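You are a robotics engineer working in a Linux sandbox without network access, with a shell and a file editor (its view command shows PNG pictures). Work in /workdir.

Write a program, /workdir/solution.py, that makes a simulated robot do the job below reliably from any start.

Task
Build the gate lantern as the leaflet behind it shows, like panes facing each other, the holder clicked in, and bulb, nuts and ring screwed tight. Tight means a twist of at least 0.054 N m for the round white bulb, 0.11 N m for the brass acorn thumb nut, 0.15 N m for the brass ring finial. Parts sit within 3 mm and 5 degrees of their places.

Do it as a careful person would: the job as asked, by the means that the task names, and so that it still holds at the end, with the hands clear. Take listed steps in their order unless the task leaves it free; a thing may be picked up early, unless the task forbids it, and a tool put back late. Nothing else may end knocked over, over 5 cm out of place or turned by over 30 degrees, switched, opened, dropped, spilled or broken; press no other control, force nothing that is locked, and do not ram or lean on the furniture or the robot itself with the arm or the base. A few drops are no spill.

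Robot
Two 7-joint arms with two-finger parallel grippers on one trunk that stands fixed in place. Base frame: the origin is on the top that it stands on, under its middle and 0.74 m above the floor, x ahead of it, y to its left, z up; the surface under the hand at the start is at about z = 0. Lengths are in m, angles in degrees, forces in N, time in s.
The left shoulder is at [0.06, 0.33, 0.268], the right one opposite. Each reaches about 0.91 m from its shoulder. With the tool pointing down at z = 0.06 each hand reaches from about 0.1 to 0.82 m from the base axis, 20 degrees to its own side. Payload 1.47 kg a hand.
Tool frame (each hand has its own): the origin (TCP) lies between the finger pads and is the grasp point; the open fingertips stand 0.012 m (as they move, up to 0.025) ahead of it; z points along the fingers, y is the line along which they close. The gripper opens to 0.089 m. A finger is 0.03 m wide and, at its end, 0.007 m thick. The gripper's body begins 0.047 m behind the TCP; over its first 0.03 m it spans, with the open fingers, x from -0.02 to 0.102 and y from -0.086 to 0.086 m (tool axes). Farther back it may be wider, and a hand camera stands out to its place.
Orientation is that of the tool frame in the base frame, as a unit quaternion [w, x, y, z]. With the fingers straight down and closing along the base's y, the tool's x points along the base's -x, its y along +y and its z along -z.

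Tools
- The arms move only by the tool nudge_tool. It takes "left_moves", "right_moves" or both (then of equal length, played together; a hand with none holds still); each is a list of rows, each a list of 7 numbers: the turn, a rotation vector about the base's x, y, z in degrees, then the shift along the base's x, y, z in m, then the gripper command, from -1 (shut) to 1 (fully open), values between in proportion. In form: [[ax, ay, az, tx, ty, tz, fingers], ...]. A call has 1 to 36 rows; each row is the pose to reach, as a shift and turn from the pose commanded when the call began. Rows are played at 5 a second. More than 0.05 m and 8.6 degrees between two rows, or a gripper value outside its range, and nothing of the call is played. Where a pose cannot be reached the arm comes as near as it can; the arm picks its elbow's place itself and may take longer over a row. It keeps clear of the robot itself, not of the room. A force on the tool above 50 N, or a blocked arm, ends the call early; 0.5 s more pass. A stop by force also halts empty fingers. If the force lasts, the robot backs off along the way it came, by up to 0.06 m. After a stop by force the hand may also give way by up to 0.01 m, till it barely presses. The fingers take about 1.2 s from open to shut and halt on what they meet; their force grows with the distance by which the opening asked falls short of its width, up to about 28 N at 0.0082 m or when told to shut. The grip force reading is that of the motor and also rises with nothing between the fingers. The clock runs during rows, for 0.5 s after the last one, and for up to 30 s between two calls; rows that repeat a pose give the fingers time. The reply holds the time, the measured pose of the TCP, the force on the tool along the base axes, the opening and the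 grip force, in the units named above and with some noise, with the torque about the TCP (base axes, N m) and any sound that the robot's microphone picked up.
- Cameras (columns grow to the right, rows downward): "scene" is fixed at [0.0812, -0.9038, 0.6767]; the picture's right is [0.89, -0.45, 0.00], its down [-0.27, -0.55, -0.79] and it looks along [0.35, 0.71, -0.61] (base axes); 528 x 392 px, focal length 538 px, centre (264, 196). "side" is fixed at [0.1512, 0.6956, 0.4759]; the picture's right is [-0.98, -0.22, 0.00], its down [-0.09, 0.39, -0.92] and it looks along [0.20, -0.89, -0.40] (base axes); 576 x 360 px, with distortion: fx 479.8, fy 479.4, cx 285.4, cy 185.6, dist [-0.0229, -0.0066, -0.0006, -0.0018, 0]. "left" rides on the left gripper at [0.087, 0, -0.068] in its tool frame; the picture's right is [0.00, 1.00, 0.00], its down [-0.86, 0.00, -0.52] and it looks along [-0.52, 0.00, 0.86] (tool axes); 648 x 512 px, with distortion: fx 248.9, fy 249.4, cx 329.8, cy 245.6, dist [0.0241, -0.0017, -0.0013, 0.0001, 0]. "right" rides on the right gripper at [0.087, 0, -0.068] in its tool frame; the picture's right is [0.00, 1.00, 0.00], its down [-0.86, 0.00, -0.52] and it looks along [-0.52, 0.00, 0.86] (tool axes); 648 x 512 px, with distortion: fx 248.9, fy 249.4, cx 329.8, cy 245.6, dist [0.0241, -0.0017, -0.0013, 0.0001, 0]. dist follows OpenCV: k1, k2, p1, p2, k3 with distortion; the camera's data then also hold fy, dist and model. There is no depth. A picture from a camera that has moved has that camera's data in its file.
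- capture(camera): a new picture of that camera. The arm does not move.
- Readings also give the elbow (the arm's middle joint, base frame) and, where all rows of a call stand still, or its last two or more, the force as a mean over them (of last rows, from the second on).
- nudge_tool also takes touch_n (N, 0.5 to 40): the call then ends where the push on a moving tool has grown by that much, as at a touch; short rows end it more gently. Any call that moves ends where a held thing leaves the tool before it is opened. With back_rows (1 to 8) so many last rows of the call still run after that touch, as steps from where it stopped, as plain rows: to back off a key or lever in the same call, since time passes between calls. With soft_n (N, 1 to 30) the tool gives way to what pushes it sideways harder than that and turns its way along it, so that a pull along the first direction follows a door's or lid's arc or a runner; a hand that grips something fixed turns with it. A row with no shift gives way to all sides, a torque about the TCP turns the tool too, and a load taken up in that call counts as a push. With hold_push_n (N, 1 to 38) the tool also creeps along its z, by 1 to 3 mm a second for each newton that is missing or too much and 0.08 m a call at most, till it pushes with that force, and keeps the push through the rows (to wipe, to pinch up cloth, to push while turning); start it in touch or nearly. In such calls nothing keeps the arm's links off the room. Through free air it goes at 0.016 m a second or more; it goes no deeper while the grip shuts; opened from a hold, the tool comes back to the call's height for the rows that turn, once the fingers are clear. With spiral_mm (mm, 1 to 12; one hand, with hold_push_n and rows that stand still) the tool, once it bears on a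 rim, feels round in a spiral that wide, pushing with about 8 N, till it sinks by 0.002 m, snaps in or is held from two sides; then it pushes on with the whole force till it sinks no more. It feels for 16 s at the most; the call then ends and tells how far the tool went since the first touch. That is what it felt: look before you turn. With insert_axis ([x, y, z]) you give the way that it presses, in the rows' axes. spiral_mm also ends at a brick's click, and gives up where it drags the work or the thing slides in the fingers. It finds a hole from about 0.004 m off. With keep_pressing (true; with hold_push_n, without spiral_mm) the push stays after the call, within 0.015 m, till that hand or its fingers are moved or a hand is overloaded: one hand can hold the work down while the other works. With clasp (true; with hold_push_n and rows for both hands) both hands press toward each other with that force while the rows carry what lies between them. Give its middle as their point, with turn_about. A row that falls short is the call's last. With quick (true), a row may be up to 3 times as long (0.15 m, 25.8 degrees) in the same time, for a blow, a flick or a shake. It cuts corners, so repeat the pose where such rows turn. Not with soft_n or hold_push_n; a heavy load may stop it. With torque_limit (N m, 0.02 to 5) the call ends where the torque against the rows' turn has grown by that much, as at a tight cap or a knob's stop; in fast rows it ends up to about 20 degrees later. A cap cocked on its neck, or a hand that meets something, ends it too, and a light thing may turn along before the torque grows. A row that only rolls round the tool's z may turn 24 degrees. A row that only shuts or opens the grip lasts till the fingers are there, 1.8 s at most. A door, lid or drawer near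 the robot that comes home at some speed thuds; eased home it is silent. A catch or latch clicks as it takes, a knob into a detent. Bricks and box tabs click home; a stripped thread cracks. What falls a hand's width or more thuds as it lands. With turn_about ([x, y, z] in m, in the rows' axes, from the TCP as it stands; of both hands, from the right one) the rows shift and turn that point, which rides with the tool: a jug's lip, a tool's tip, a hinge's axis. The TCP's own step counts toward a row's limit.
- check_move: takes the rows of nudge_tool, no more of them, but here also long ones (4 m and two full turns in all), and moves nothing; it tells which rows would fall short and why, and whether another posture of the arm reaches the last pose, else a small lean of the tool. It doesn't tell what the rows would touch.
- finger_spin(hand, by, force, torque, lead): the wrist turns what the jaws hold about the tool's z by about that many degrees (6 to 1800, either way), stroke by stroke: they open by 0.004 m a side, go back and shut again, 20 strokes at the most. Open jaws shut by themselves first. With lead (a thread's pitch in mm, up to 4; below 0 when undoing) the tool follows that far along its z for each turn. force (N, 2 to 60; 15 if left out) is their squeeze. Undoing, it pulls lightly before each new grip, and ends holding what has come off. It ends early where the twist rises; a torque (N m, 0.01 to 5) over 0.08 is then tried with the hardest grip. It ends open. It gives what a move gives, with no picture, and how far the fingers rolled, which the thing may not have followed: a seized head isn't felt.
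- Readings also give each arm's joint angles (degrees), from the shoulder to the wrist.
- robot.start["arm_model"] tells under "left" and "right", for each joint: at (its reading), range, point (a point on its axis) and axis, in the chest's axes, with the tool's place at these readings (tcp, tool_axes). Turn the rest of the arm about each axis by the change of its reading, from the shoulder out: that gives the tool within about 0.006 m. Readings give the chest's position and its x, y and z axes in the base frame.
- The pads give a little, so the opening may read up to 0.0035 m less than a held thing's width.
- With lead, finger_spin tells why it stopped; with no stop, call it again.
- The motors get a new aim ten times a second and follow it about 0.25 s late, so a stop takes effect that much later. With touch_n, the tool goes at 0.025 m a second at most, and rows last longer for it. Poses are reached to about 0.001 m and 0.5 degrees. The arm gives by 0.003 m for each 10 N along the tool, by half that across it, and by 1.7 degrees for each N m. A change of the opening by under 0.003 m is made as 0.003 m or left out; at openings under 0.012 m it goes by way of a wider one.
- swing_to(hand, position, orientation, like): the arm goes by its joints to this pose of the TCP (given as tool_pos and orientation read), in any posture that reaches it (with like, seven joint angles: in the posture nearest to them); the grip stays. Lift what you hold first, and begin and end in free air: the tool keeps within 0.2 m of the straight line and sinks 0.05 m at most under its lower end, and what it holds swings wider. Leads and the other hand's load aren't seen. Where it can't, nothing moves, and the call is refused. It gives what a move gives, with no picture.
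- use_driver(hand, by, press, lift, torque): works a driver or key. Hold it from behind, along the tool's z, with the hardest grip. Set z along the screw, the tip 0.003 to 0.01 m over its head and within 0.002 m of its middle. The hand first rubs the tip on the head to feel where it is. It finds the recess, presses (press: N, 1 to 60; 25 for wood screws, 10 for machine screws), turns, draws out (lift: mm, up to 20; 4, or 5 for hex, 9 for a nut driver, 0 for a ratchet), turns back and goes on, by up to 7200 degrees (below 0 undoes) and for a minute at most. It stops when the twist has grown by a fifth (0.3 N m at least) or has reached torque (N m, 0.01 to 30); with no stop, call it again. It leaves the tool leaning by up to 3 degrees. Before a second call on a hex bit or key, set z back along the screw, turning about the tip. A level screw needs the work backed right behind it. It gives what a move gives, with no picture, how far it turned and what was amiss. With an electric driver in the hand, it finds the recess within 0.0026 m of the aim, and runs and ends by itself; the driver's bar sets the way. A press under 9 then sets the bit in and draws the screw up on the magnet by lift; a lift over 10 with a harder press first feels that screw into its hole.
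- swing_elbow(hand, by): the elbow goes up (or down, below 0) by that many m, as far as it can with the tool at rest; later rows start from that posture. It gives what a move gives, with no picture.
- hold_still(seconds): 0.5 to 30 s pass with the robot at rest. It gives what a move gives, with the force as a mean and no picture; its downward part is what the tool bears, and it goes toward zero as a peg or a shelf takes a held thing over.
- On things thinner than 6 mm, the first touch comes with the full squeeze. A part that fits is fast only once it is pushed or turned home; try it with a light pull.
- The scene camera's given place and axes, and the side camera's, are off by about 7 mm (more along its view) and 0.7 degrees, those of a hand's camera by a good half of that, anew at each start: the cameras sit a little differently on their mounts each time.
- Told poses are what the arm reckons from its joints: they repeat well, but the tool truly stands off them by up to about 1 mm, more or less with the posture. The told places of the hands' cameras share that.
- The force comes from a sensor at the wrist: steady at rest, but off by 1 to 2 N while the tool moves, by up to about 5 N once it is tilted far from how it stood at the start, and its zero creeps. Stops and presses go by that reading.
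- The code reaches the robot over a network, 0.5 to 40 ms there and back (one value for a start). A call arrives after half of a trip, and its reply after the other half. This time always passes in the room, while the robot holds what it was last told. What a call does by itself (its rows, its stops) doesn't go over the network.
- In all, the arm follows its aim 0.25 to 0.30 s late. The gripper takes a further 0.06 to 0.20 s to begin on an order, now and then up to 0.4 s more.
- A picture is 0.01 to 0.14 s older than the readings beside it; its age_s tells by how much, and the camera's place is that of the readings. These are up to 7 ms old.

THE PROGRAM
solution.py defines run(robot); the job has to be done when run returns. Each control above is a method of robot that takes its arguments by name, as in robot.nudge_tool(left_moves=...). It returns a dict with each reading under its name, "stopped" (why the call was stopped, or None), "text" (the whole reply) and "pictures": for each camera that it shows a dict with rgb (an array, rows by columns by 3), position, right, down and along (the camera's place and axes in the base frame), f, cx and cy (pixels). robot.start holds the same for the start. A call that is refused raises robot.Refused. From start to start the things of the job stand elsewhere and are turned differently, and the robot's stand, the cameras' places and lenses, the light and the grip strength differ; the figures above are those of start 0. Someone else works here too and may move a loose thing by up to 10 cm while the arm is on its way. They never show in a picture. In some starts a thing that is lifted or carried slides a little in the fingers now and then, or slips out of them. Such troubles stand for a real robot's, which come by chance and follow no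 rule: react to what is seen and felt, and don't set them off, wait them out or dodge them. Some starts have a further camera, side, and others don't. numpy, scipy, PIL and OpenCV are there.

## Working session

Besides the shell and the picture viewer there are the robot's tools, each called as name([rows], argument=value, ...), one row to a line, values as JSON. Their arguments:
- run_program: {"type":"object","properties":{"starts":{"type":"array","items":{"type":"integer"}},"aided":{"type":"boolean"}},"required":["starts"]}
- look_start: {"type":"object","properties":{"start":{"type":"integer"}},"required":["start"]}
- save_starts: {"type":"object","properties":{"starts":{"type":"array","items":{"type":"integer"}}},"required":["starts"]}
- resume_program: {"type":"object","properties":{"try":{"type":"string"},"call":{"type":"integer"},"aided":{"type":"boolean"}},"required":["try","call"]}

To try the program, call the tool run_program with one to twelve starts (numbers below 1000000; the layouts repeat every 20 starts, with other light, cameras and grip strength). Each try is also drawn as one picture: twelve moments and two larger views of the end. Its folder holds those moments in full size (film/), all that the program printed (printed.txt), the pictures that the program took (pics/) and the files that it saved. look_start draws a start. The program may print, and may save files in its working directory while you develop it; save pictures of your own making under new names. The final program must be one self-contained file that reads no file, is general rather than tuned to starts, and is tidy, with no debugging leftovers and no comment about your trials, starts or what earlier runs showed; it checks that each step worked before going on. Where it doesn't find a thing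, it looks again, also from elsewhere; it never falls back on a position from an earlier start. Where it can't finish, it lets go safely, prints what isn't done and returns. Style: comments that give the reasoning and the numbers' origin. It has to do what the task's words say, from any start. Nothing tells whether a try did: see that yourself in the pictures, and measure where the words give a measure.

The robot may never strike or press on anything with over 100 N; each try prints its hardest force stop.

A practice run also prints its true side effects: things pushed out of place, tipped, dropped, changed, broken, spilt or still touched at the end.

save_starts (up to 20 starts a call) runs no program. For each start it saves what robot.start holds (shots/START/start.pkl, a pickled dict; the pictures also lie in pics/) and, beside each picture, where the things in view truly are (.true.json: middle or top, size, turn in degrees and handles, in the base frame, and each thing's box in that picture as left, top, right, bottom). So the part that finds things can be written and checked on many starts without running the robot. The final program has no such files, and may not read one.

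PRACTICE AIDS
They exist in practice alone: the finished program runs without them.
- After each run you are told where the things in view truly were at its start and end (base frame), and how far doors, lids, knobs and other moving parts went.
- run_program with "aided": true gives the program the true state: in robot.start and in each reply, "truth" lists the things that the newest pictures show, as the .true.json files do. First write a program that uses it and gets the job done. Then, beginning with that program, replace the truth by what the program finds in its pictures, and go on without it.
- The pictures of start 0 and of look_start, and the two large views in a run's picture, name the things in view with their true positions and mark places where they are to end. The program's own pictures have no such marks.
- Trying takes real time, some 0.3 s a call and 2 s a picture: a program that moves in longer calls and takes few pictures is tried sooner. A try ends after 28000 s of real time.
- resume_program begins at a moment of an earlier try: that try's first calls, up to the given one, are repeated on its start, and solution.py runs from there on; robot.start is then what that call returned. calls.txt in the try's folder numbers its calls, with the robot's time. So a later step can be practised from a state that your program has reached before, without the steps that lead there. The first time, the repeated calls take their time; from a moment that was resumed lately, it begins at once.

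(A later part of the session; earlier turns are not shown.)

```bash
cd /workdir && cat src/30_vision.py src/35_parts.py
```

```text
# ---------------------------------------------------------------- pictures

def ramp(value, start, end):
    return np.clip((value - start) / (end - start), 0, 1)


def sample(image, uv):
    """Values of an image at pixel positions of any shape; zero outside."""
    flat = np.asarray(uv, np.float32).reshape(-1, 2)
    padded = np.resize(flat, (len(flat) // 1024 + 1, 1024, 2))      # OpenCV takes no long single row
    values = cv2.remap(image, padded, None, cv2.INTER_LINEAR).reshape(-1, *image.shape[2:])
    return values[:len(flat)].reshape(*np.shape(uv)[:-1], *image.shape[2:])


class View:
    """A hand camera's picture, with the camera's pose: the told one times the error of its mount."""

    def __init__(self, picture, mount, opening):
        axes = np.array([picture['right'], picture['down'], picture['along']], float).T
        self.told = pose(picture['position'], Rotation.from_matrix(axes).as_matrix())
        self.tool = self.told @ inv(CAMERA_SEAT)
        self.focal = np.array([picture['f'], picture.get('fy', picture['f'])], float)
        self.centre = np.array([picture['cx'], picture['cy']], float) - 0.5     # told from the first pixel's corner
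        self.dist = np.asarray(picture.get('dist', np.zeros(5)), float)
        self.smooth = cv2.GaussianBlur(np.asarray(picture['rgb'], np.float32), (0, 0), 0.6)
        self.opening, self.wood = opening, None
        self.remount(mount)

    def remount(self, mount):
        self.T = self.told @ mount
        self.free = self.beside_gripper(margin=9 if np.array_equal(mount, np.eye(4)) else 2)

    @property
    def eye(self):
        return self.T[:3, 3]

    def beside_gripper(self, margin):
        """The pixels that the own fingers and the gripper's body (the lowest sixth) leave free."""
        covered = np.zeros(self.smooth.shape[:2], np.uint8)
        for b in gripper_boxes(self.opening)[:8]:
            corners = np.array(list(itertools.product(b[:2], b[2:4], b[4:]))) * MM
            cv2.fillConvexPoly(covered, cv2.convexHull(self.project(apply(self.tool, corners)).round().astype(int)), 1)
        covered[len(covered) * 5 // 6:] = 1
        return cv2.dilate(covered, np.ones((2 * margin + 1,) * 2)) == 0

    def past(self, points):
        """This view without the pixels that a thing covers, given by points on its faces."""
        view, covered = copy.copy(self), np.zeros(self.free.shape, np.uint8)
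        uv = self.project(points)
        covered[tuple(uv[self.inside(uv), ::-1].round().astype(int).T)] = 1
        view.free = self.free & (cv2.morphologyEx(covered, cv2.MORPH_CLOSE, np.ones((11, 11))) == 0)
        return view

    def project(self, points):
        """Pixel columns and rows; points behind the camera or far aside land outside the picture."""
        c = apply(inv(self.T), points)
        depth = np.maximum(c[..., 2], 1e-6)
        x, y = np.clip(c[..., 0] / depth, -2, 2), np.clip(c[..., 1] / depth, -2, 2)
        k1, k2, p1, p2, k3 = self.dist
        r2 = x * x + y * y
        k = 1 + r2 * (k1 + r2 * (k2 + r2 * k3))
        bent = np.stack([x * k + 2 * p1 * x * y + p2 * (r2 + 2 * x * x),
                         y * k + p1 * (r2 + 2 * y * y) + 2 * p2 * x * y], -1)
        return bent * self.focal + self.centre

    def inside(self, uv):
        return np.all((uv > 3) & (uv < np.array(self.free.shape[::-1]) - 4), axis=-1)

    def sees(self, points):
        uv = self.project(points)
        return self.inside(uv) & (sample(self.free.view(np.uint8), uv) > 0)

    def hidden(self, points, mesh, slack=0.7 * MM):
        """Which points lie behind a face of the mesh."""
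        towards = ((self.eye - mesh.tris[:, 0]) * mesh.tri_normals).sum(1) > 0
        tris = (mesh.tris[towards] - self.eye).astype(np.float32)
        ray = (points - self.eye).astype(np.float32)
        if not len(tris) or not len(ray):
            return np.zeros(len(ray), bool)
        # The ray's weights on the three corners: all positive inside, summing to over 1 behind.
        duals = np.cross(tris[:, [1, 2, 0]], tris[:, [2, 0, 1]])
        volume = (duals[:, 0] * tris[:, 0]).sum(1)
        duals = (duals / np.where(np.abs(volume) < 1e-14, 1e-14, volume)[:, None, None]).transpose(1, 2, 0).copy()
        limit = 1 + slack / np.linalg.norm(ray, axis=1, keepdims=True)
        behind = np.zeros(len(ray), bool)
        for k in range(0, len(ray), 64):
            a, b, c = (ray[k:k + 64] @ duals[i] for i in range(3))
            behind[k:k + 64] = ((a > 0) & (b > 0) & (c > 0) & (a + b + c > limit[k:k + 64])).any(1)
        return behind

    def outline(self, mesh, blockers=(), held=False, spacing=2.5):
        """Points on the mesh's visible lines, some pixels apart, the lines' directions and, on its rim, the way out.
        A held thing may lie in front of the fingers, so there these count as one more blocker."""
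        a, b = mesh.ends[:, 0], mesh.ends[:, 1]
        facing = np.einsum('ijk,ik->ij', mesh.normals, self.eye - (a + b) / 2) > 0
        drawn = np.flatnonzero((facing[:, 0] != facing[:, 1]) | (facing[:, 0] & mesh.crease))
        length = np.minimum(np.linalg.norm(self.project(a[drawn]) - self.project(b[drawn]), axis=1), 600) / spacing
        ends = np.cumsum(length)
        marks = np.arange(0.5, ends[-1], 1.0) if len(ends) else np.zeros(0)
        k = np.searchsorted(ends, marks)
        edge, t = drawn[k], 1 - (ends[k] - marks) / length[k]
        points = a[edge] + t[:, None] * (b - a)[edge]
        keep = self.inside(self.project(points)) if held else self.sees(points)
        for solid in (mesh, *blockers, *([gripper_mesh(self.opening).at(self.tool)] if held else [])):
            keep[keep] = ~self.hidden(points[keep], solid)
        edge = edge[keep]
        return points[keep], unit(b - a)[edge], mesh.normals[edge].sum(1) * (facing[edge, :1] != facing[edge, 1:])

    def across(self, points, directions):
        """Pixels of the points, their lines' normals in the picture, and the pixels gained per metre of shift."""
        uv = self.project(points)
        normal = unit(self.project(points + 1e-4 * directions) - uv)[:, ::-1] * [1, -1]
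        return uv, normal, np.stack([(self.project(points + 1e-4 * e) - uv) / 1e-4 for e in (X, Y, Z)], 1)

    def edges_near(self, uv, normal, reach):
        """For each point the offset (pixels along its normal) and strength of the best colour step within reach."""
        s = np.arange(-reach - 1.5, reach + 1.51, 0.5)
        line = uv[:, None] + s[None, :, None] * normal[:, None]
        tangent = (normal[:, ::-1] * [1, -1])[:, None]
        profile = sum(cv2.remap(self.smooth, (line + k * tangent).astype(np.float32), None, cv2.INTER_CUBIC,
                                borderMode=cv2.BORDER_REPLICATE) for k in (-1, 0, 1)) / 3
        step = np.linalg.norm(profile[:, 2:] - profile[:, :-2], axis=2)
        before, here, after = step[:, :-2], step[:, 1:-1], step[:, 2:]
        s = s[2:-2]
        merit = np.where((here >= before) & (here > after), np.sqrt(here) * np.exp(-0.7 * (s / reach) ** 2), 0)
        i = (np.arange(len(uv)), merit.argmax(1))
        bend = np.minimum(before[i] - 2 * here[i] + after[i], -1e-6)
        offset = s[i[1]] + np.clip(0.25 * (before[i] - after[i]) / bend, -0.25, 0.25)
        return offset, np.where(merit[i] > 0, here[i], 0)

    @cached_property
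    def grain(self):
        """The way that lines run at each pixel, as the cosine and sine of twice their normal's angle; short
        where the contrast is low. Clutter averages out to nothing in it."""
        gx, gy = (cv2.Sobel(self.smooth, cv2.CV_32F, *d) / 8 for d in ((1, 0), (0, 1)))
        xx, yy, xy = (cv2.GaussianBlur(product.sum(2), (0, 0), 0.8) for product in (gx * gx, gy * gy, gx * gy))
        return np.dstack([xx - yy, 2 * xy]) / (xx + yy + 7.0 ** 2)[..., None]

    def agreement(self, uv, normal):
        twice = np.stack([normal[:, 0] ** 2 - normal[:, 1] ** 2, 2 * normal[:, 0] * normal[:, 1]], 1)
        return (sample(self.grain, uv) * twice).sum(-1)

    def colour(self, name):
        """How well each pixel fits a material. The tints are logarithms of ratios to the board's wood, which
        takes out the light and the camera's cast; the limits lie between the materials' measured clusters."""
        red, light, blue = np.moveaxis(np.log(self.smooth / self.wood + 0.03), 2, 0)
        red, blue = red - light, blue - light
        grey = ramp(blue, 0.05, 0.13) * ramp(red, -0.23, -0.19)
        return {'grey': lambda: grey * ramp(light, -0.5, -0.2),
                'white': lambda: grey * ramp(light, -0.22, 0.1),
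                'black': lambda: np.maximum(grey * ramp(light, -0.12, -0.42), ramp(light, -0.9, -1.3) * ramp(red, 0.1, 0)),
                'copper': lambda: ramp(red, 0.12, 0.25) * ramp(blue + 1.3 * red, -0.05, 0.1),
                'brown': lambda: ramp(red, 0.03, 0.09) * ramp(red, 0.3, 0.2) * ramp(blue, -0.3, -0.2),
                'amber': lambda: ramp(blue, -0.1, -0.3) * ramp(blue + 1.3 * red, 0.05, -0.1) * ramp(red, 0, 0.1),
                'brass': lambda: ramp(blue, -0.06, -0.25) * ramp(blue + 1.3 * red, 0, -0.15) * ramp(red, -0.2, -0.1),
                'wood': lambda: ramp(np.hypot(red, blue), 0.12, 0.06),
                'vivid': lambda: ramp(np.maximum(np.abs(red), blue), 0.4, 0.55)}[name]().astype(np.float32)


# ---------------------------------------------------------------- fitting a shape to pictures

def moved(T, step, pivot):
    """T after a step (mm and degrees, along the pivot's axes) about the pivot."""
    return pivot @ pose(step[:3] * MM, turn(step[3:], 1)) @ inv(pivot) @ T


def fit(mesh, T, views, pivot, spread, blockers=(), held_in=None, reaches=(4, 3, 2, 1.5, 1.5)):
    """The pose near T at which the mesh's lines lie on the pictures' edges.
    spread tells how far off T may be, in mm and degrees along the pivot's axes. Blur makes things look some
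    0.4 pixels larger or smaller all round; that is a seventh unknown, or it would be taken for nearness."""
    total, prior = np.zeros(7), np.r_[spread, 0.4] ** -2.0
    for reach in reaches:
        A, b = np.diag(prior), -prior * total
        for view in views:
            points, directions, outward = view.outline(mesh.at(T), blockers, view is held_in)
            if len(points) < 5:
                continue
            uv, normal, rate = view.across(points, directions)
            rate = np.einsum('nij,nj->ni', rate, normal)
            grows = np.sign((rate * outward).sum(1))
            offset, strength = view.edges_near(uv + total[6] * grows[:, None] * normal, normal, reach)
            rate = rate @ pivot[:3, :3]
            J = np.c_[rate * MM, np.radians(np.cross(apply(inv(pivot), points), rate)), grows]
            # Faint and far-off edges count for little. Points on lines that run alike share their errors, so
            # that any number of them tell no more than ten would: a short edge holds its own against a long one.
            trust = ramp(strength, 3, 28) ** 2
            degree = np.degrees(np.arctan2(*normal.T)).round().astype(int) % 180
            alike = ndimage.convolve1d(np.bincount(degree, trust, 180), np.ones(29), mode='wrap')[degree]
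            weight = trust / (1 + (2.5 * offset / reach) ** 2) ** 2 / (1 + alike / 10) / 0.35 ** 2
            A += J.T @ (J * weight[:, None])
            b += J.T @ (weight * offset)
        step = np.linalg.solve(A, b)
        T, total = moved(T, step[:6], pivot), total + step
    return T


def likeness(mesh, T, views, shifts=np.zeros((1, 3)), blockers=(), held_in=None):
    """How well the mesh's lines run along the pictures' own, from 0 (clutter) to 1, for each shift of T."""
    total, count = np.zeros(len(shifts)), 0
    for view in views:
        points, directions, _ = view.outline(mesh.at(T), blockers, view is held_in)
        if len(points):
            uv, normal, rate = view.across(points, directions)
            total += view.agreement(uv + np.einsum('si,nij->snj', shifts, rate), normal).sum(1)
            count += len(points)
    return total / max(count, 25)


def best_pose(mesh, poses, shifts, views, blockers=()):
    """The best looking of the poses, each tried with all the shifts."""
    scores = np.array([likeness(mesh, T, views, shifts, blockers) for T in poses])
    i, j = np.unravel_index(scores.argmax(), scores.shape)
    return shifted(poses[i], shifts[j])


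def patch(half, step):
    """Level shifts on a square grid."""
    s = np.arange(-half, half + step / 2, step)
    return np.array([(x, y, 0) for x in s for y in s]) * MM


# ---------------------------------------------------------------- the kit
# Sizes in mm, from outlines fitted to close pictures. A part's origin is the middle of its foot, z its way up.

BOARD = 12 * MM         # the parts lie on a board this thick, on the top that the robot stands on
ROD = 46                # the four rods stand this far from the middle along both axes
DECK = 18               # the base's upper face
ROD_TOP = 128


def circle(radius, z, n=12):
    a = np.arange(n) * 2 * np.pi / n
    return np.c_[radius * np.cos(a), radius * np.sin(a), np.full(n, z)]


def square(half, z):
    return np.array([turn(Z, a) @ (half, s * half, z) for a in (0, 90, 180, 270) for s in (-1, -0.5, 0, 0.5)])


def octagon(half, z):
    """The roof's outline: the sides that run along its spigot are the longer ones."""
    return np.array([turn(Z, a) @ (half, s * 0.477 * half, z) for a in (0, 90, 180, 270) for s in (-1, 1)])


def arc(r, z, radius, degrees):
    return [(r + radius * np.cos(a), z + radius * np.sin(a)) for a in np.radians(degrees)]


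class Kind:
    """A sort of thing. spots are points on or in it that show its colour; period is the turn about z after which
    it looks the same (0 if round); rests are the ways it can lie: (tilt about its y, height of its support over the
    board); falls are further ones that it takes only after a fall."""

    def __init__(self, name, mesh, colour, spots, period=0, rests=((0, 0),), falls=()):
        self.name, self.mesh, self.colour, self.period = name, mesh, colour, period
        self.rests, self.falls = rests, falls
        self.spots = np.concatenate(spots) * MM
        self.skin = mesh.skin()
        self.height = self.skin[:, 2].max()
        self.middle = Z * self.height / 2
        self.bulk = self.skin.mean(0)       # near the centre of mass
        self.radius = np.linalg.norm(self.skin[:, :2], axis=1).max()

    def joined(self, other, T):
        both = copy.copy(self)
        both.mesh, both.skin = self.mesh + other.mesh.at(T), np.concatenate([self.skin, apply(T, other.skin)])
        if other.colour == self.colour:
            both.spots = np.concatenate([self.spots, apply(T, other.spots)])
        return both

    def yaws_to_try(self, upright):
        """Turns round a first guess, in steps that move the farthest corner by about 2 mm."""
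        if upright and not self.period:
            return (0,)
        step = np.degrees(2 * MM / (self.radius if upright else max(self.radius, self.height / 2)))
        if upright and self in (POST, ROOF):        # their patches of colour tell nothing of their turn
            return np.arange(-45, 45, step)
        return step * (np.arange(-5, 5) if self.radius < 15 * MM else np.arange(-3, 4))

    def resting(self, tilt, support, yaw=0.0, xy=(0, 0)):
        R = turn(Z, yaw) @ turn(Y, tilt)
        return pose([*(xy - (R @ self.middle)[:2]), BOARD + support * MM - (self.skin @ R[2]).min()], R)


def post_outline():
    side = np.array([(9, -9), (9, -2.1), (5.6, -2.1), (5.6, 2.1), (9, 2.1)])
    return np.concatenate([side @ turn(Z, a)[:2, :2].T for a in (0, 90, 180, 270)])


CORNER = pose([ROD * MM, ROD * MM, 0])
LOOP = pose([0, 0, 27.3 * MM], turn(Y, 90))       # the finial's loop stands in its y-z plane

BASE = Kind('base', lathe([(0, 0), (65.5, 0), (65.5, 9), (59.5, 9), (59.5, DECK), (0, DECK)], 4)
            + fourfold(lathe([(2.4, DECK), (2.4, ROD_TOP - 1), (1.7, ROD_TOP), (0, ROD_TOP)], 16).at(CORNER))
            + lathe([(4.3, DECK), (4.3, 31), (3.5, 32), (0, 32)], 16),
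            'black', [square(62, 9), square(56, 18), square(50, 18), square(28, 18)], 90)
HOLDER = Kind('lamp holder', lathe([(0, 14), (6, 14), (6, 0), (13, 0), (13, 44.5), (7.2, 44.5), (7.2, 28), (0, 28)]),
              'white', [circle(10, 44, 20), circle(9, 30, 6), circle(9, 15, 6), circle(9, 2, 6)], rests=((0, 0), (90, 0)))
REFLECTOR = Kind('reflector', lathe([(13.5, 30), (27.3, 0), (29.3, 0), (17, 30), (17, 40), (13.5, 40), (13.5, 30)]),
                 'grey', [circle(15.2, 40, 20)])
BULB = Kind('bulb', lathe([(0, 0), (3, 0), (6.5, 3), (6.5, 15), (8.5, 20.4), (12.9, 32.4)]
                          + arc(0, 53.5, 20.5, range(-30, 91, 15))),
            'white', [circle(16, 54), circle(8, 38, 6), circle(8, 68, 6)], rests=((0, 0), (73, 0)))
STAND = Kind('bulb stand', lathe([(7.5, 0), (17.8, 0), (17.8, 15), (7.5, 15), (7.5, 0)]), 'brown', [circle(13, 15)])
POST = Kind('post', prism(post_outline(), 0, 95) + bore(2.8, 95),
            'black', [circle(7, z, 4) for z in (15, 40, 65, 90)], 90, falls=((90, 0), (76, 0), (55, 0)))
PANE_SPOTS = [[(0, y, z) for y in range(-36, 37, 12) for z in (12, 35, 55, 72, 87, 87)]]     # the lit top edge shows best
PANE_FALLS = (90, 0), (90, 22), (66, 0), (60, 22), (40, 0)      # flat, across two racks, leaning on something
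AMBER = Kind('amber pane', box(-1.5, 1.5, -39.5, 39.5, 0, 88), 'amber', PANE_SPOTS, 180, falls=PANE_FALLS)
OPAL = Kind('opal pane', AMBER.mesh, 'white', PANE_SPOTS, 180, falls=PANE_FALLS)
PANES = AMBER, OPAL
FRAME = Kind('top frame', lathe([(34, 3), (34, 0), (59, 0), (59, 6), (34, 6), (34, 3)], 4)
             + fourfold(bore(3.55, 6).at(CORNER)),
             'black', [square(56, 6), square(37, 6)], 90, rests=((0, 16), (0, 0)))
NUT = Kind('nut', lathe([(0, 0), (8.4, 0), (8.4, 10.5), (7.9, 12.5), (6.7, 14.3), (4.8, 15.8), (2.5, 16.7), (0, 17)], 24),
           'brass', [circle(6, 3, 6), circle(6, 11, 6)], falls=((90, 0),))
ROOF = Kind('roof', lathe([(28.3, 9), (28.3, 0), (31, 0), (33, 2.5), (33, 9)], 4)      # the spigot for the frame's opening
            + loft([octagon(0, 9), octagon(49.7, 9), octagon(49.7, 12.7), octagon(14.8, 36.3), octagon(0, 36.3)])
            + lathe([(12.9, 36.3), (12.9, 51.8), (0, 51.8)], 24) + lathe([(2.45, 51.8), (2.45, 67.8), (1.8, 68.8), (0, 68.8)], 16),
            'copper', [circle(46, 13, 16), circle(28, 25), circle(9, 45, 6)], 90)
DISC = Kind('rain disc', lathe([(3, 5), (3, 0), (24, 0), (24, 7), (3, 10), (3, 5)]),
            'black', [circle(21, 7, 16), circle(11, 7, 8)], rests=((0, 10), (0, 0)))
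RING = Kind('ring finial', lathe([(0, 8), (2.6, 8), (2.6, 1.5), (4.2, 0), (12.9, 0), (12.9, 11), (0, 16)], 24)
            + lathe(arc(14.1, 0, 3.25, np.arange(0, 383, 22.5)), 28).at(LOOP),
            'brass', [circle(10, 5, 8), apply(LOOP, circle(15, 0, 14) * MM) / MM], 180,
            rests=((0, 0), (105, 0), (105, -12), (130, -12), (150, -12)))


class Thing:
    def __init__(self, kind, T, merit=1.0):
        self.kind, self.T, self.merit = kind, T, merit

    @property
    def mesh(self):
        return self.kind.mesh.at(self.T)

    @property
    def skin(self):
        return apply(self.T, self.kind.skin)

    @property
    def middle(self):
        return apply(self.T, self.kind.middle)

    @property
    def reversed(self):
        """Its pose with the ends changed."""
        return self.T @ pose(Z * self.kind.height, turn(Y, 180))

    @property
    def upright(self):
        return angle_between(self.T[:3, 2], Z) < 12
```

```bash
cd /workdir && cat src/40_finding.py src/45_grips.py
```

```text
# ---------------------------------------------------------------- finding things

LIKE = 0.33     # outlines that fit reach a likeness of 0.45 to 0.8, chance matches seldom 0.3
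WIDE_BORE = 7.1     # with its countersink the holder's bore for the bulb looks 7.3 mm in radius, that for the stub 6.6


def best_views(views, thing, n=5):
    """The nearest views that show most of the thing."""
    points = thing.skin[::25]
    showing = [view for view in views if view.sees(points).mean() > 0.6]
    return sorted(showing, key=lambda view: np.linalg.norm(view.eye - thing.middle))[:n]


def refine(thing, views, search=4, yaws=(0,), blockers=()):
    """Slide and turn the thing on its support to where it looks best, then fit its pose."""
    kind, T = thing.kind, thing.T
    # A fallen pane or post may lean on anything, so with several views its tilt and height are sought too, in turn.
    leaning = kind in (POST, *PANES) and not thing.upright and len(views) > 1
    for k, (axis, angles) in enumerate([(Y, range(-12, 13, 3)), (Z, yaws)] * 2 if leaning else [(Z, yaws)]):
        pivot = pose(apply(T, kind.middle), turn(Z, heading(T[:3, 2])))
        turned = [moved(T, np.r_[0, 0, 0, axis * angle], pivot) for angle in angles]
        shifts = patch(min(search, 8), 1) if k > 1 else patch(search, max(search / 12, 1))
        T = best_pose(kind.mesh, turned, shifts @ (pivot[:3, :3] @ swing(Z, axis)).T, views, blockers)
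    # What stands is level and at its support's height; a finial, post or pane that lies may lean on an edge,
    # but one view cannot tell its height.
    if thing.upright:
        spread = (4, 4, 0.05, 0.01, 0.01, 6 if kind.period else 0.01)
    elif kind in (RING, POST, *PANES):
        spread = (4, 4, 3 if len(views) > 1 else 0.7, 10, 10, 10)
    else:
        spread = (4, 4, 0.3, 0.3, 0.3, 10)
    reaches = (4, 3, 2, 1.5) if thing.upright else (5, 4, 3, 3, 2, 2, 1.5)
    T = fit(kind.mesh, T, views, pose(apply(T, kind.middle)), spread, blockers, reaches=reaches)
    return Thing(kind, T, likeness(kind.mesh, T, views, blockers=blockers)[0])


class Survey:
    """Views of the work top, and for each place and height the share of them in which it has a given colour.
    The leaflet shows the parts in their own colours on white, so a view has no say where it has that behind."""
    CELL = 2 * MM

    def __init__(self, views, on_leaflet=None, corner=(0.1, -0.65), size=(0.55, 1.15)):
        self.views, self.on_leaflet, self.corner = views, on_leaflet, np.array(corner)
        self.grid = np.stack(np.meshgrid(*(np.arange(0, s, self.CELL) for s in size), indexing='ij'), -1) + corner
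        self.votes, self.colour, self.masks = {}, None, []

    def vote(self, colour, z):
        z = 3 * round(z / MM / 3)
        if (colour, z) not in self.votes:
            if colour != self.colour:
                self.colour = colour
                self.masks = [(np.dstack([view.colour(colour), view.free]) * 255 * view.free[..., None]).astype(np.uint8)
                              for view in self.views]
            coarse = np.dstack([self.grid[::4, ::4], np.full(self.grid[::4, ::4].shape[:2], z * MM)])
            both = 0
            for view, mask in zip(self.views, self.masks):
                # Where the view shows each place, and its say there: near views count most.
                say = np.exp(-(np.linalg.norm(coarse - view.eye, axis=2) / 0.25) ** 2) / 255
                if self.on_leaflet:
                    say *= ~self.on_leaflet(view.eye + (coarse - view.eye) * view.eye[2] / max(view.eye[2] - z * MM, MM))
                uv, say = (cv2.warpAffine(a.astype(np.float32), 4 * np.eye(2, 3), self.grid.shape[1::-1])
                           for a in (view.project(coarse), say))
                both = both + cv2.remap(mask, uv, None, cv2.INTER_LINEAR) * say[..., None]
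            self.votes[colour, z] = both[..., 0] / (both[..., 1] + 0.03)
        return self.votes[colour, z]

    def footprint(self, things):
        taken = np.zeros(self.grid.shape[:2], np.uint8)
        for thing in things:
            cells = ((thing.skin[:, 1::-1] - self.corner[::-1]) / self.CELL).round().astype(np.int32)
            cv2.fillConvexPoly(taken, cv2.convexHull(cells), 1)
        return taken > 0

    def board(self):
        """The board's outline: the least rectangle round the wood's largest patch, with what stands on it."""
        wood = ndimage.binary_opening(self.vote('wood', BOARD) > 0.5, iterations=2)
        labels = ndimage.label(ndimage.binary_closing(wood, iterations=4))[0]
        largest = labels == np.bincount(labels[labels > 0]).argmax()
        centre, size, yaw = cv2.minAreaRect((self.grid[largest] / MM).astype(np.float32))
        if abs(wrap(yaw, 180)) > 45:
            size, yaw = size[::-1], yaw + 90
        return pose([*np.array(centre) * MM, BOARD], turn(Z, wrap(yaw, 180))), np.array(size) * MM / 2

    def guesses(self, kind, rests, barred, n):
        """For each way of resting, the places and turns at which most of the kind's spots have its colour."""
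        for tilt, support in rests:
            period = 360 if tilt else kind.period
            yaws = np.arange(0, period, min(np.degrees(6 * MM / kind.radius), 15)) if period else [0]
            best, which = np.zeros((2, *barred.shape), np.float32)
            for yaw in yaws:
                score = sum(np.roll(self.vote(kind.colour, spot[2]) * ~barred, -(spot[:2] / self.CELL).round().astype(int), (0, 1))
                            for spot in apply(kind.resting(tilt, support, yaw), kind.spots)) * ~barred / len(kind.spots)
                which[score > best], best = yaw, np.maximum(best, score)
            peaks = np.argwhere((best == ndimage.maximum_filter(best, 9)) & (best > max(0.15, 0.35 * best.max())))
            for cell in sorted(map(tuple, peaks), key=lambda c: -best[c])[:n]:
                yield Thing(kind, kind.resting(tilt, support, which[cell], self.grid[cell]), best[cell])

    def coloured(self, thing, barred):
        """The share of a thing's spots that have its colour."""
        spots = apply(thing.T, thing.kind.spots)
        cells = np.clip((spots[:, :2] - self.corner) / self.CELL, 0, np.array(barred.shape) - 1).round().astype(int)
        return np.mean([self.vote(thing.kind.colour, z)[i, j] * ~barred[i, j] for z, (i, j) in zip(spots[:, 2], cells)])

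    def find(self, kind, count=1, others=(), barred=False, rests=None):
        """The best matches by colour and outline, clear of the other things."""
        barred = self.footprint(others) | barred
        guesses = list(self.guesses(kind, rests or kind.rests, barred, count + 7))
        rough = [likeness(kind.mesh, guess.T, best_views(self.views, guess, 3), patch(6, 1.5)).max() for guess in guesses]
        matches = []
        for i in np.argsort([-(0.2 + look) * guess.merit for look, guess in zip(rough, guesses)])[:count + 4]:
            guess, views = guesses[i], best_views(self.views, guesses[i])
            # Leaning on an edge, the finial's loop is not level; and a pane's colour does not tell its longer sides.
            spins = {RING: [turn(Z, a) for a in (-20, 20, -40, 40)], AMBER: [turn(X, 90)], OPAL: [turn(X, 90)]}
            for R in [np.eye(3)] + spins.get(kind, []) * (not guess.upright):
                spun = Thing(kind, guess.T @ pose(kind.middle - R @ kind.middle, R))
                match = refine(spun, views, 18 if kind in PANES or kind is POST and not guess.upright else 7, kind.yaws_to_try(guess.upright))
                match.merit *= ramp(self.coloured(match, barred), -0.3, 0.6)
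                matches.append(match)
        return matches


def pick_out(matches, count=1, least=LIKE):
    """The best of the matches that are not one and the same thing."""
    found = []
    for match in sorted(matches, key=lambda match: -match.merit):
        gap = min((np.linalg.norm((match.middle - other.middle)[:2]) for other in found), default=np.inf)
        if match.merit > least and gap > max(15 * MM, 0.4 * match.kind.height):
            found.append(match)
    return found[:count]


def mouth(view, T):
    """The radius (mm) of the dark bore in the top of a holder at about T: where the mean light on circles round its
    middle is half way up. Blur does not shift that. The middle is where dark inside and light outside differ most."""
    radii = np.arange(3, 11, 0.5)
    circles = np.array([circle(radius, 44, 24) for radius in radii]) * MM + patch(3, 0.25)[:, None, None]
    light = sample(view.smooth, view.project(apply(T, circles))).mean((2, 3))
    light = light[(light[:, -6:].mean(1) - light[:, :7].mean(1)).argmax()]
    return radii[-1] + 0.25 - 0.5 * ramp(light, light[:3].mean(), light[-2:].mean()).sum()


def wood_colour(views):
    """The board's colour: the commonest warm one in the work area in front of the robot. The wood's red is 1.35
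    to 1.65 times its blue; the mat's and the black parts' is about 1, that of copper and brass over 2."""
    area = patch(120, 8) * [1, 2, 1] + [0.35, -0.05, BOARD]
    colours = np.concatenate([sample(view.smooth, view.project(area[view.sees(area)])) for view in views])
    red, blue = colours[:, 0], colours[:, 2]
    return np.median(colours[(red > 1.2 * blue) & (red < 2 * blue)], 0)


def calibrate(views, base):
    """The camera mount's error, from views of the base with the wrist turned different ways: only the true
    mount puts the base in one and the same place, level and on the board, in all of them."""
    marks = np.array([(x, y, z) for x in (-ROD, ROD) for y in (-ROD, ROD) for z in (DECK, ROD_TOP)]) * MM
    seen = []
    for view in views:
        # The mount is off by up to 12 mm, most of all along the line of sight.
        shifts = patch(12, 1.5)
        starts = [shifted(base.T, unit(base.middle - view.eye) * depth * MM) for depth in range(-12, 13, 3)]
        scores = [likeness(BASE.mesh, T, [view], shifts) for T in starts]
        fits = [fit(BASE.mesh, shifted(starts[i], shifts[scores[i].argmax()]), [view], pose(base.middle), (3, 3, 3, 1, 1, 1))
                for i in np.argsort(-np.max(scores, 1))[:3]]
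        T = max(fits, key=lambda T: likeness(BASE.mesh, T, [view])[0])
        seen.append(apply(inv(view.T) @ T, marks))

    def misfit(x):
        mount = moved(np.eye(4), x[:6], np.eye(4))
        places = apply(moved(base.T, np.array([x[6], x[7], 0, 0, 0, x[8]]), base.T), marks)
        errors = [apply(view.told @ mount, points) - places for view, points in zip(views, seen)]
        return np.r_[np.ravel(errors) / MM, x[:3] / 5, x[3:6] / 0.5]      # mounts are off by some 4 mm and 0.4 degrees

    x = least_squares(misfit, np.zeros(9), loss='soft_l1').x
    return moved(np.eye(4), x[:6], np.eye(4)), np.abs(misfit(x)[:-6]).mean()


# ---------------------------------------------------------------- where to take hold

ROOMY = 6 * MM      # more clearance than this makes no grip better

# The fingertips' heights over the foot, the width held, the facings that come to the same, and the shift to the side.
# The deeper hold is the safer one; the frame and the disc allow it while they lie on their carriers.
ROUND, SQUARE, FACES = range(0, 360, 15), (0, 90, 180, 270), (90, 270)
HOLDS = {HOLDER: ((27,), 26, ROUND, 0), REFLECTOR: ((30,), 34, ROUND, 0), BULB: ((39, 45), 41, ROUND, 0),
         POST: ((72,), 18, SQUARE, 0), AMBER: ((58, 68), 3, FACES, 0), OPAL: ((58, 68), 3, FACES, 0),
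         FRAME: ((-7, 1.2), 25, SQUARE, 46.5), NUT: ((2.5,), 17, ROUND, 0), ROOF: ((39,), 26, ROUND, 0),
         DISC: ((-4, 1.5), 48, ROUND, 0), RING: ((21,), 6.9, FACES, 0)}


class Grip:
    """A hold on a part: the tool's pose in the part's frame, the width between the pads, and how wide they come."""

    def __init__(self, tool, width, play=10 * MM, merit=0.0, makeshift=False):
        self.tool, self.width, self.merit, self.makeshift = tool, width, merit, makeshift
        self.opening = min(max(width + play, 14 * MM), WIDEST)      # under 12 mm the fingers go by way of wider
        self.straight = self

    def reach(self, kind):
        """How far the fingertips go past the part's nearest point."""
        return fingertip(self.opening) - apply(inv(self.tool), kind.skin)[:, 2].min()


def clearance(tool, grip, points):
    """The least distance from the points to the room that the gripper sweeps as it comes along its z and shuts."""
    p = (apply(inv(tool), points) / MM).astype(np.float32)
    p[:, 1] = np.abs(p[:, 1])
    p = p[(p[:, 0] > -70) & (p[:, 0] < 120) & (p[:, 1] < 105) & (p[:, 2] < 38)]
    both = np.array([gripper_boxes(grip.opening), gripper_boxes(grip.width)], np.float32)
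    least = 12.0
    for low, high in zip(both[..., ::2].min(0), both[..., 1::2].max(0)):
        near = p[p[:, 2] < high[2] + least]
        if high[1] > 0 and len(near):
            gap = np.maximum(np.maximum(low * [1, 1, 0] - [0, 0, 1e3] - near, near - high), 0)
            least = min(least, np.sqrt((gap * gap).sum(1).min()))
    return least * MM


def fitting_grips(kind, leans=(0,)):
    """Holds with the tool along the part's axis, as it is to be put in. At the ends of the arm's reach the tool
    leans about the pads' line; their lower corners then stay as high as before, and come nearer to the part."""
    tips, width, facings, aside = HOLDS[kind]
    for tip, facing, side, play in itertools.product(tips, facings, {aside, -aside}, (12, 7)):
        for lean in leans:
            along = np.sign(lean) * min(abs(lean) / 3, 7)
            T = pose(down(facing)[:, 1] * side * MM + Z * tip * MM, down(facing) @ turn(Y, lean))
            T = raised(T @ pose(X * along * MM), (15 - abs(along)) * np.sin(np.radians(abs(lean))) * MM)
            merit = 0.3 * (play - 12) - 0.1 * abs(lean) - 0.4 * (tip - tips[0])
            grip = Grip(backed(T, fingertip(width * MM)), width * MM, play * MM, merit * MM)
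            grip.straight = straight = straight if lean else grip
            yield grip


def passing_grips(thing):
    """Holds from above on a part that does not stand, for passing it to the other hand. The pads close across its
    axis and must meet it along a line, or it would swivel between them. Leaning the tool keeps a finger off what
    lies close by; with the camera towards the foot, the other hand has most room."""
    kind = thing.kind
    rolls = (0,) if kind in (POST, *PANES) else (0, -12, 12, -24, 24)
    depths = (0.6, 4.5) if kind in PANES else (2.5, 4.5, 7)     # of the fingertips, past the part's axis
    for flip, lean, roll in itertools.product((0, 180), (0, -15, 15, -30, 30), rolls):
        R = turn(Z, roll) @ thing.T[:3, :3].T @ down(heading(thing.T[:3, 2]) + flip) @ turn(Y, lean)
        for height, depth in itertools.product(np.arange(-9 * MM, kind.height / 2, 3 * MM), depths):
            tip = pose(Z * height + R[:, 2] * depth * MM, R)
            x, y, ahead = apply(inv(tip), kind.skin).T / MM
            half = np.abs(y[(np.abs(x) < 16.5) & (ahead < 1.5)]).max(initial=0)
            met = kind.skin[(np.abs(x) < 14.5) & (ahead < -1) & (np.abs(y) > half - 0.5), 2]
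            if len(met) and np.ptp(met) > 6 * MM:
                merit = 0.2 * min(np.ptp(met) / MM, 20) + 0.4 * depth - 0.04 * (abs(lean) + abs(roll)) + flip / 90
                for play in (12, 7, 4):
                    yield Grip(backed(tip, fingertip(2 * half * MM)), 2 * half * MM, play * MM, (merit - 12 / play) * MM)


def righting_grips(thing):
    """A lying nut is too small for two hands. It is held with its foot at the pads' end that is away from the camera,
    so that the tool can lean over and set it down."""
    for roll, depth, play in itertools.product((0, -15, 15), (4.5, 6.5), (12, 7)):
        R = turn(Z, roll) @ thing.T[:3, :3].T @ down(heading(thing.T[:3, 2]))
        tool = backed(pose((15 * Z + depth * R[:, 2]) * MM, R), fingertip(17 * MM))
        yield Grip(tool, 17 * MM, play * MM, (0.3 * play + depth - 0.1 * abs(roll)) * MM)


def makeshift_grips(thing):
    """Holds from above that serve only to move a part to where it can be taken properly. The pads close round its
    bulk, best where it is narrowest, and reach 6 mm past its widest line if their lower corners stay off the ground."""
    skin, bulk = thing.skin, apply(thing.T, thing.kind.bulk)
    for facing, lean, along in itertools.product(range(0, 360, 10), (0, -15, 15, -30, 30), (0, -8, 8)):
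        T = pose(bulk, down(facing) @ turn(Y, lean)) @ pose(X * along * MM)
        x, y, z = apply(inv(T), skin).T
        y, z = y[np.abs(x) < 14 * MM], z[np.abs(x) < 14 * MM]
        if len(y) and np.ptp(y) < WIDEST - 6 * MM:
            widest = max(z[side > side.max() - 0.5 * MM].min() for side in (y, -y))
            ground = (T[2, 3] - 15 * MM * abs(T[2, 0]) - skin[:, 2].min() - 1 * MM) / -T[2, 2]
            depth = min(widest + 6 * MM, z.min() + 45 * MM, ground)
            tool = inv(thing.T) @ T @ pose([0, (y.min() + y.max()) / 2, depth - fingertip(np.ptp(y))])
            for play in (12, 6) * int(depth > widest + 1.5 * MM):
                merit = (0.3 * play - 0.2 * abs(along) - 0.1 * abs(lean)) * MM - 0.5 * np.ptp(y)
                yield Grip(tool, np.ptp(y), play * MM, merit, makeshift=True)


def taking_over(kind, first):
    """The holds with which a second hand can take a part from the first, and the room between the two hands,
    whichever of them comes or goes. With their pads crossed, each hand sets the part straight in one way."""
    for grip in fitting_grips(kind):
        if abs(grip.tool[:3, 1] @ first.tool[:3, 1]) < (0.6 if kind.period else 0.14):
            room = min(clearance(a.tool, a, apply(b.tool, gripper_points(b.width))) for a, b in ((grip, first), (first, grip)))
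            if room > 3 * MM:
                yield grip, min(room, ROOMY)
```

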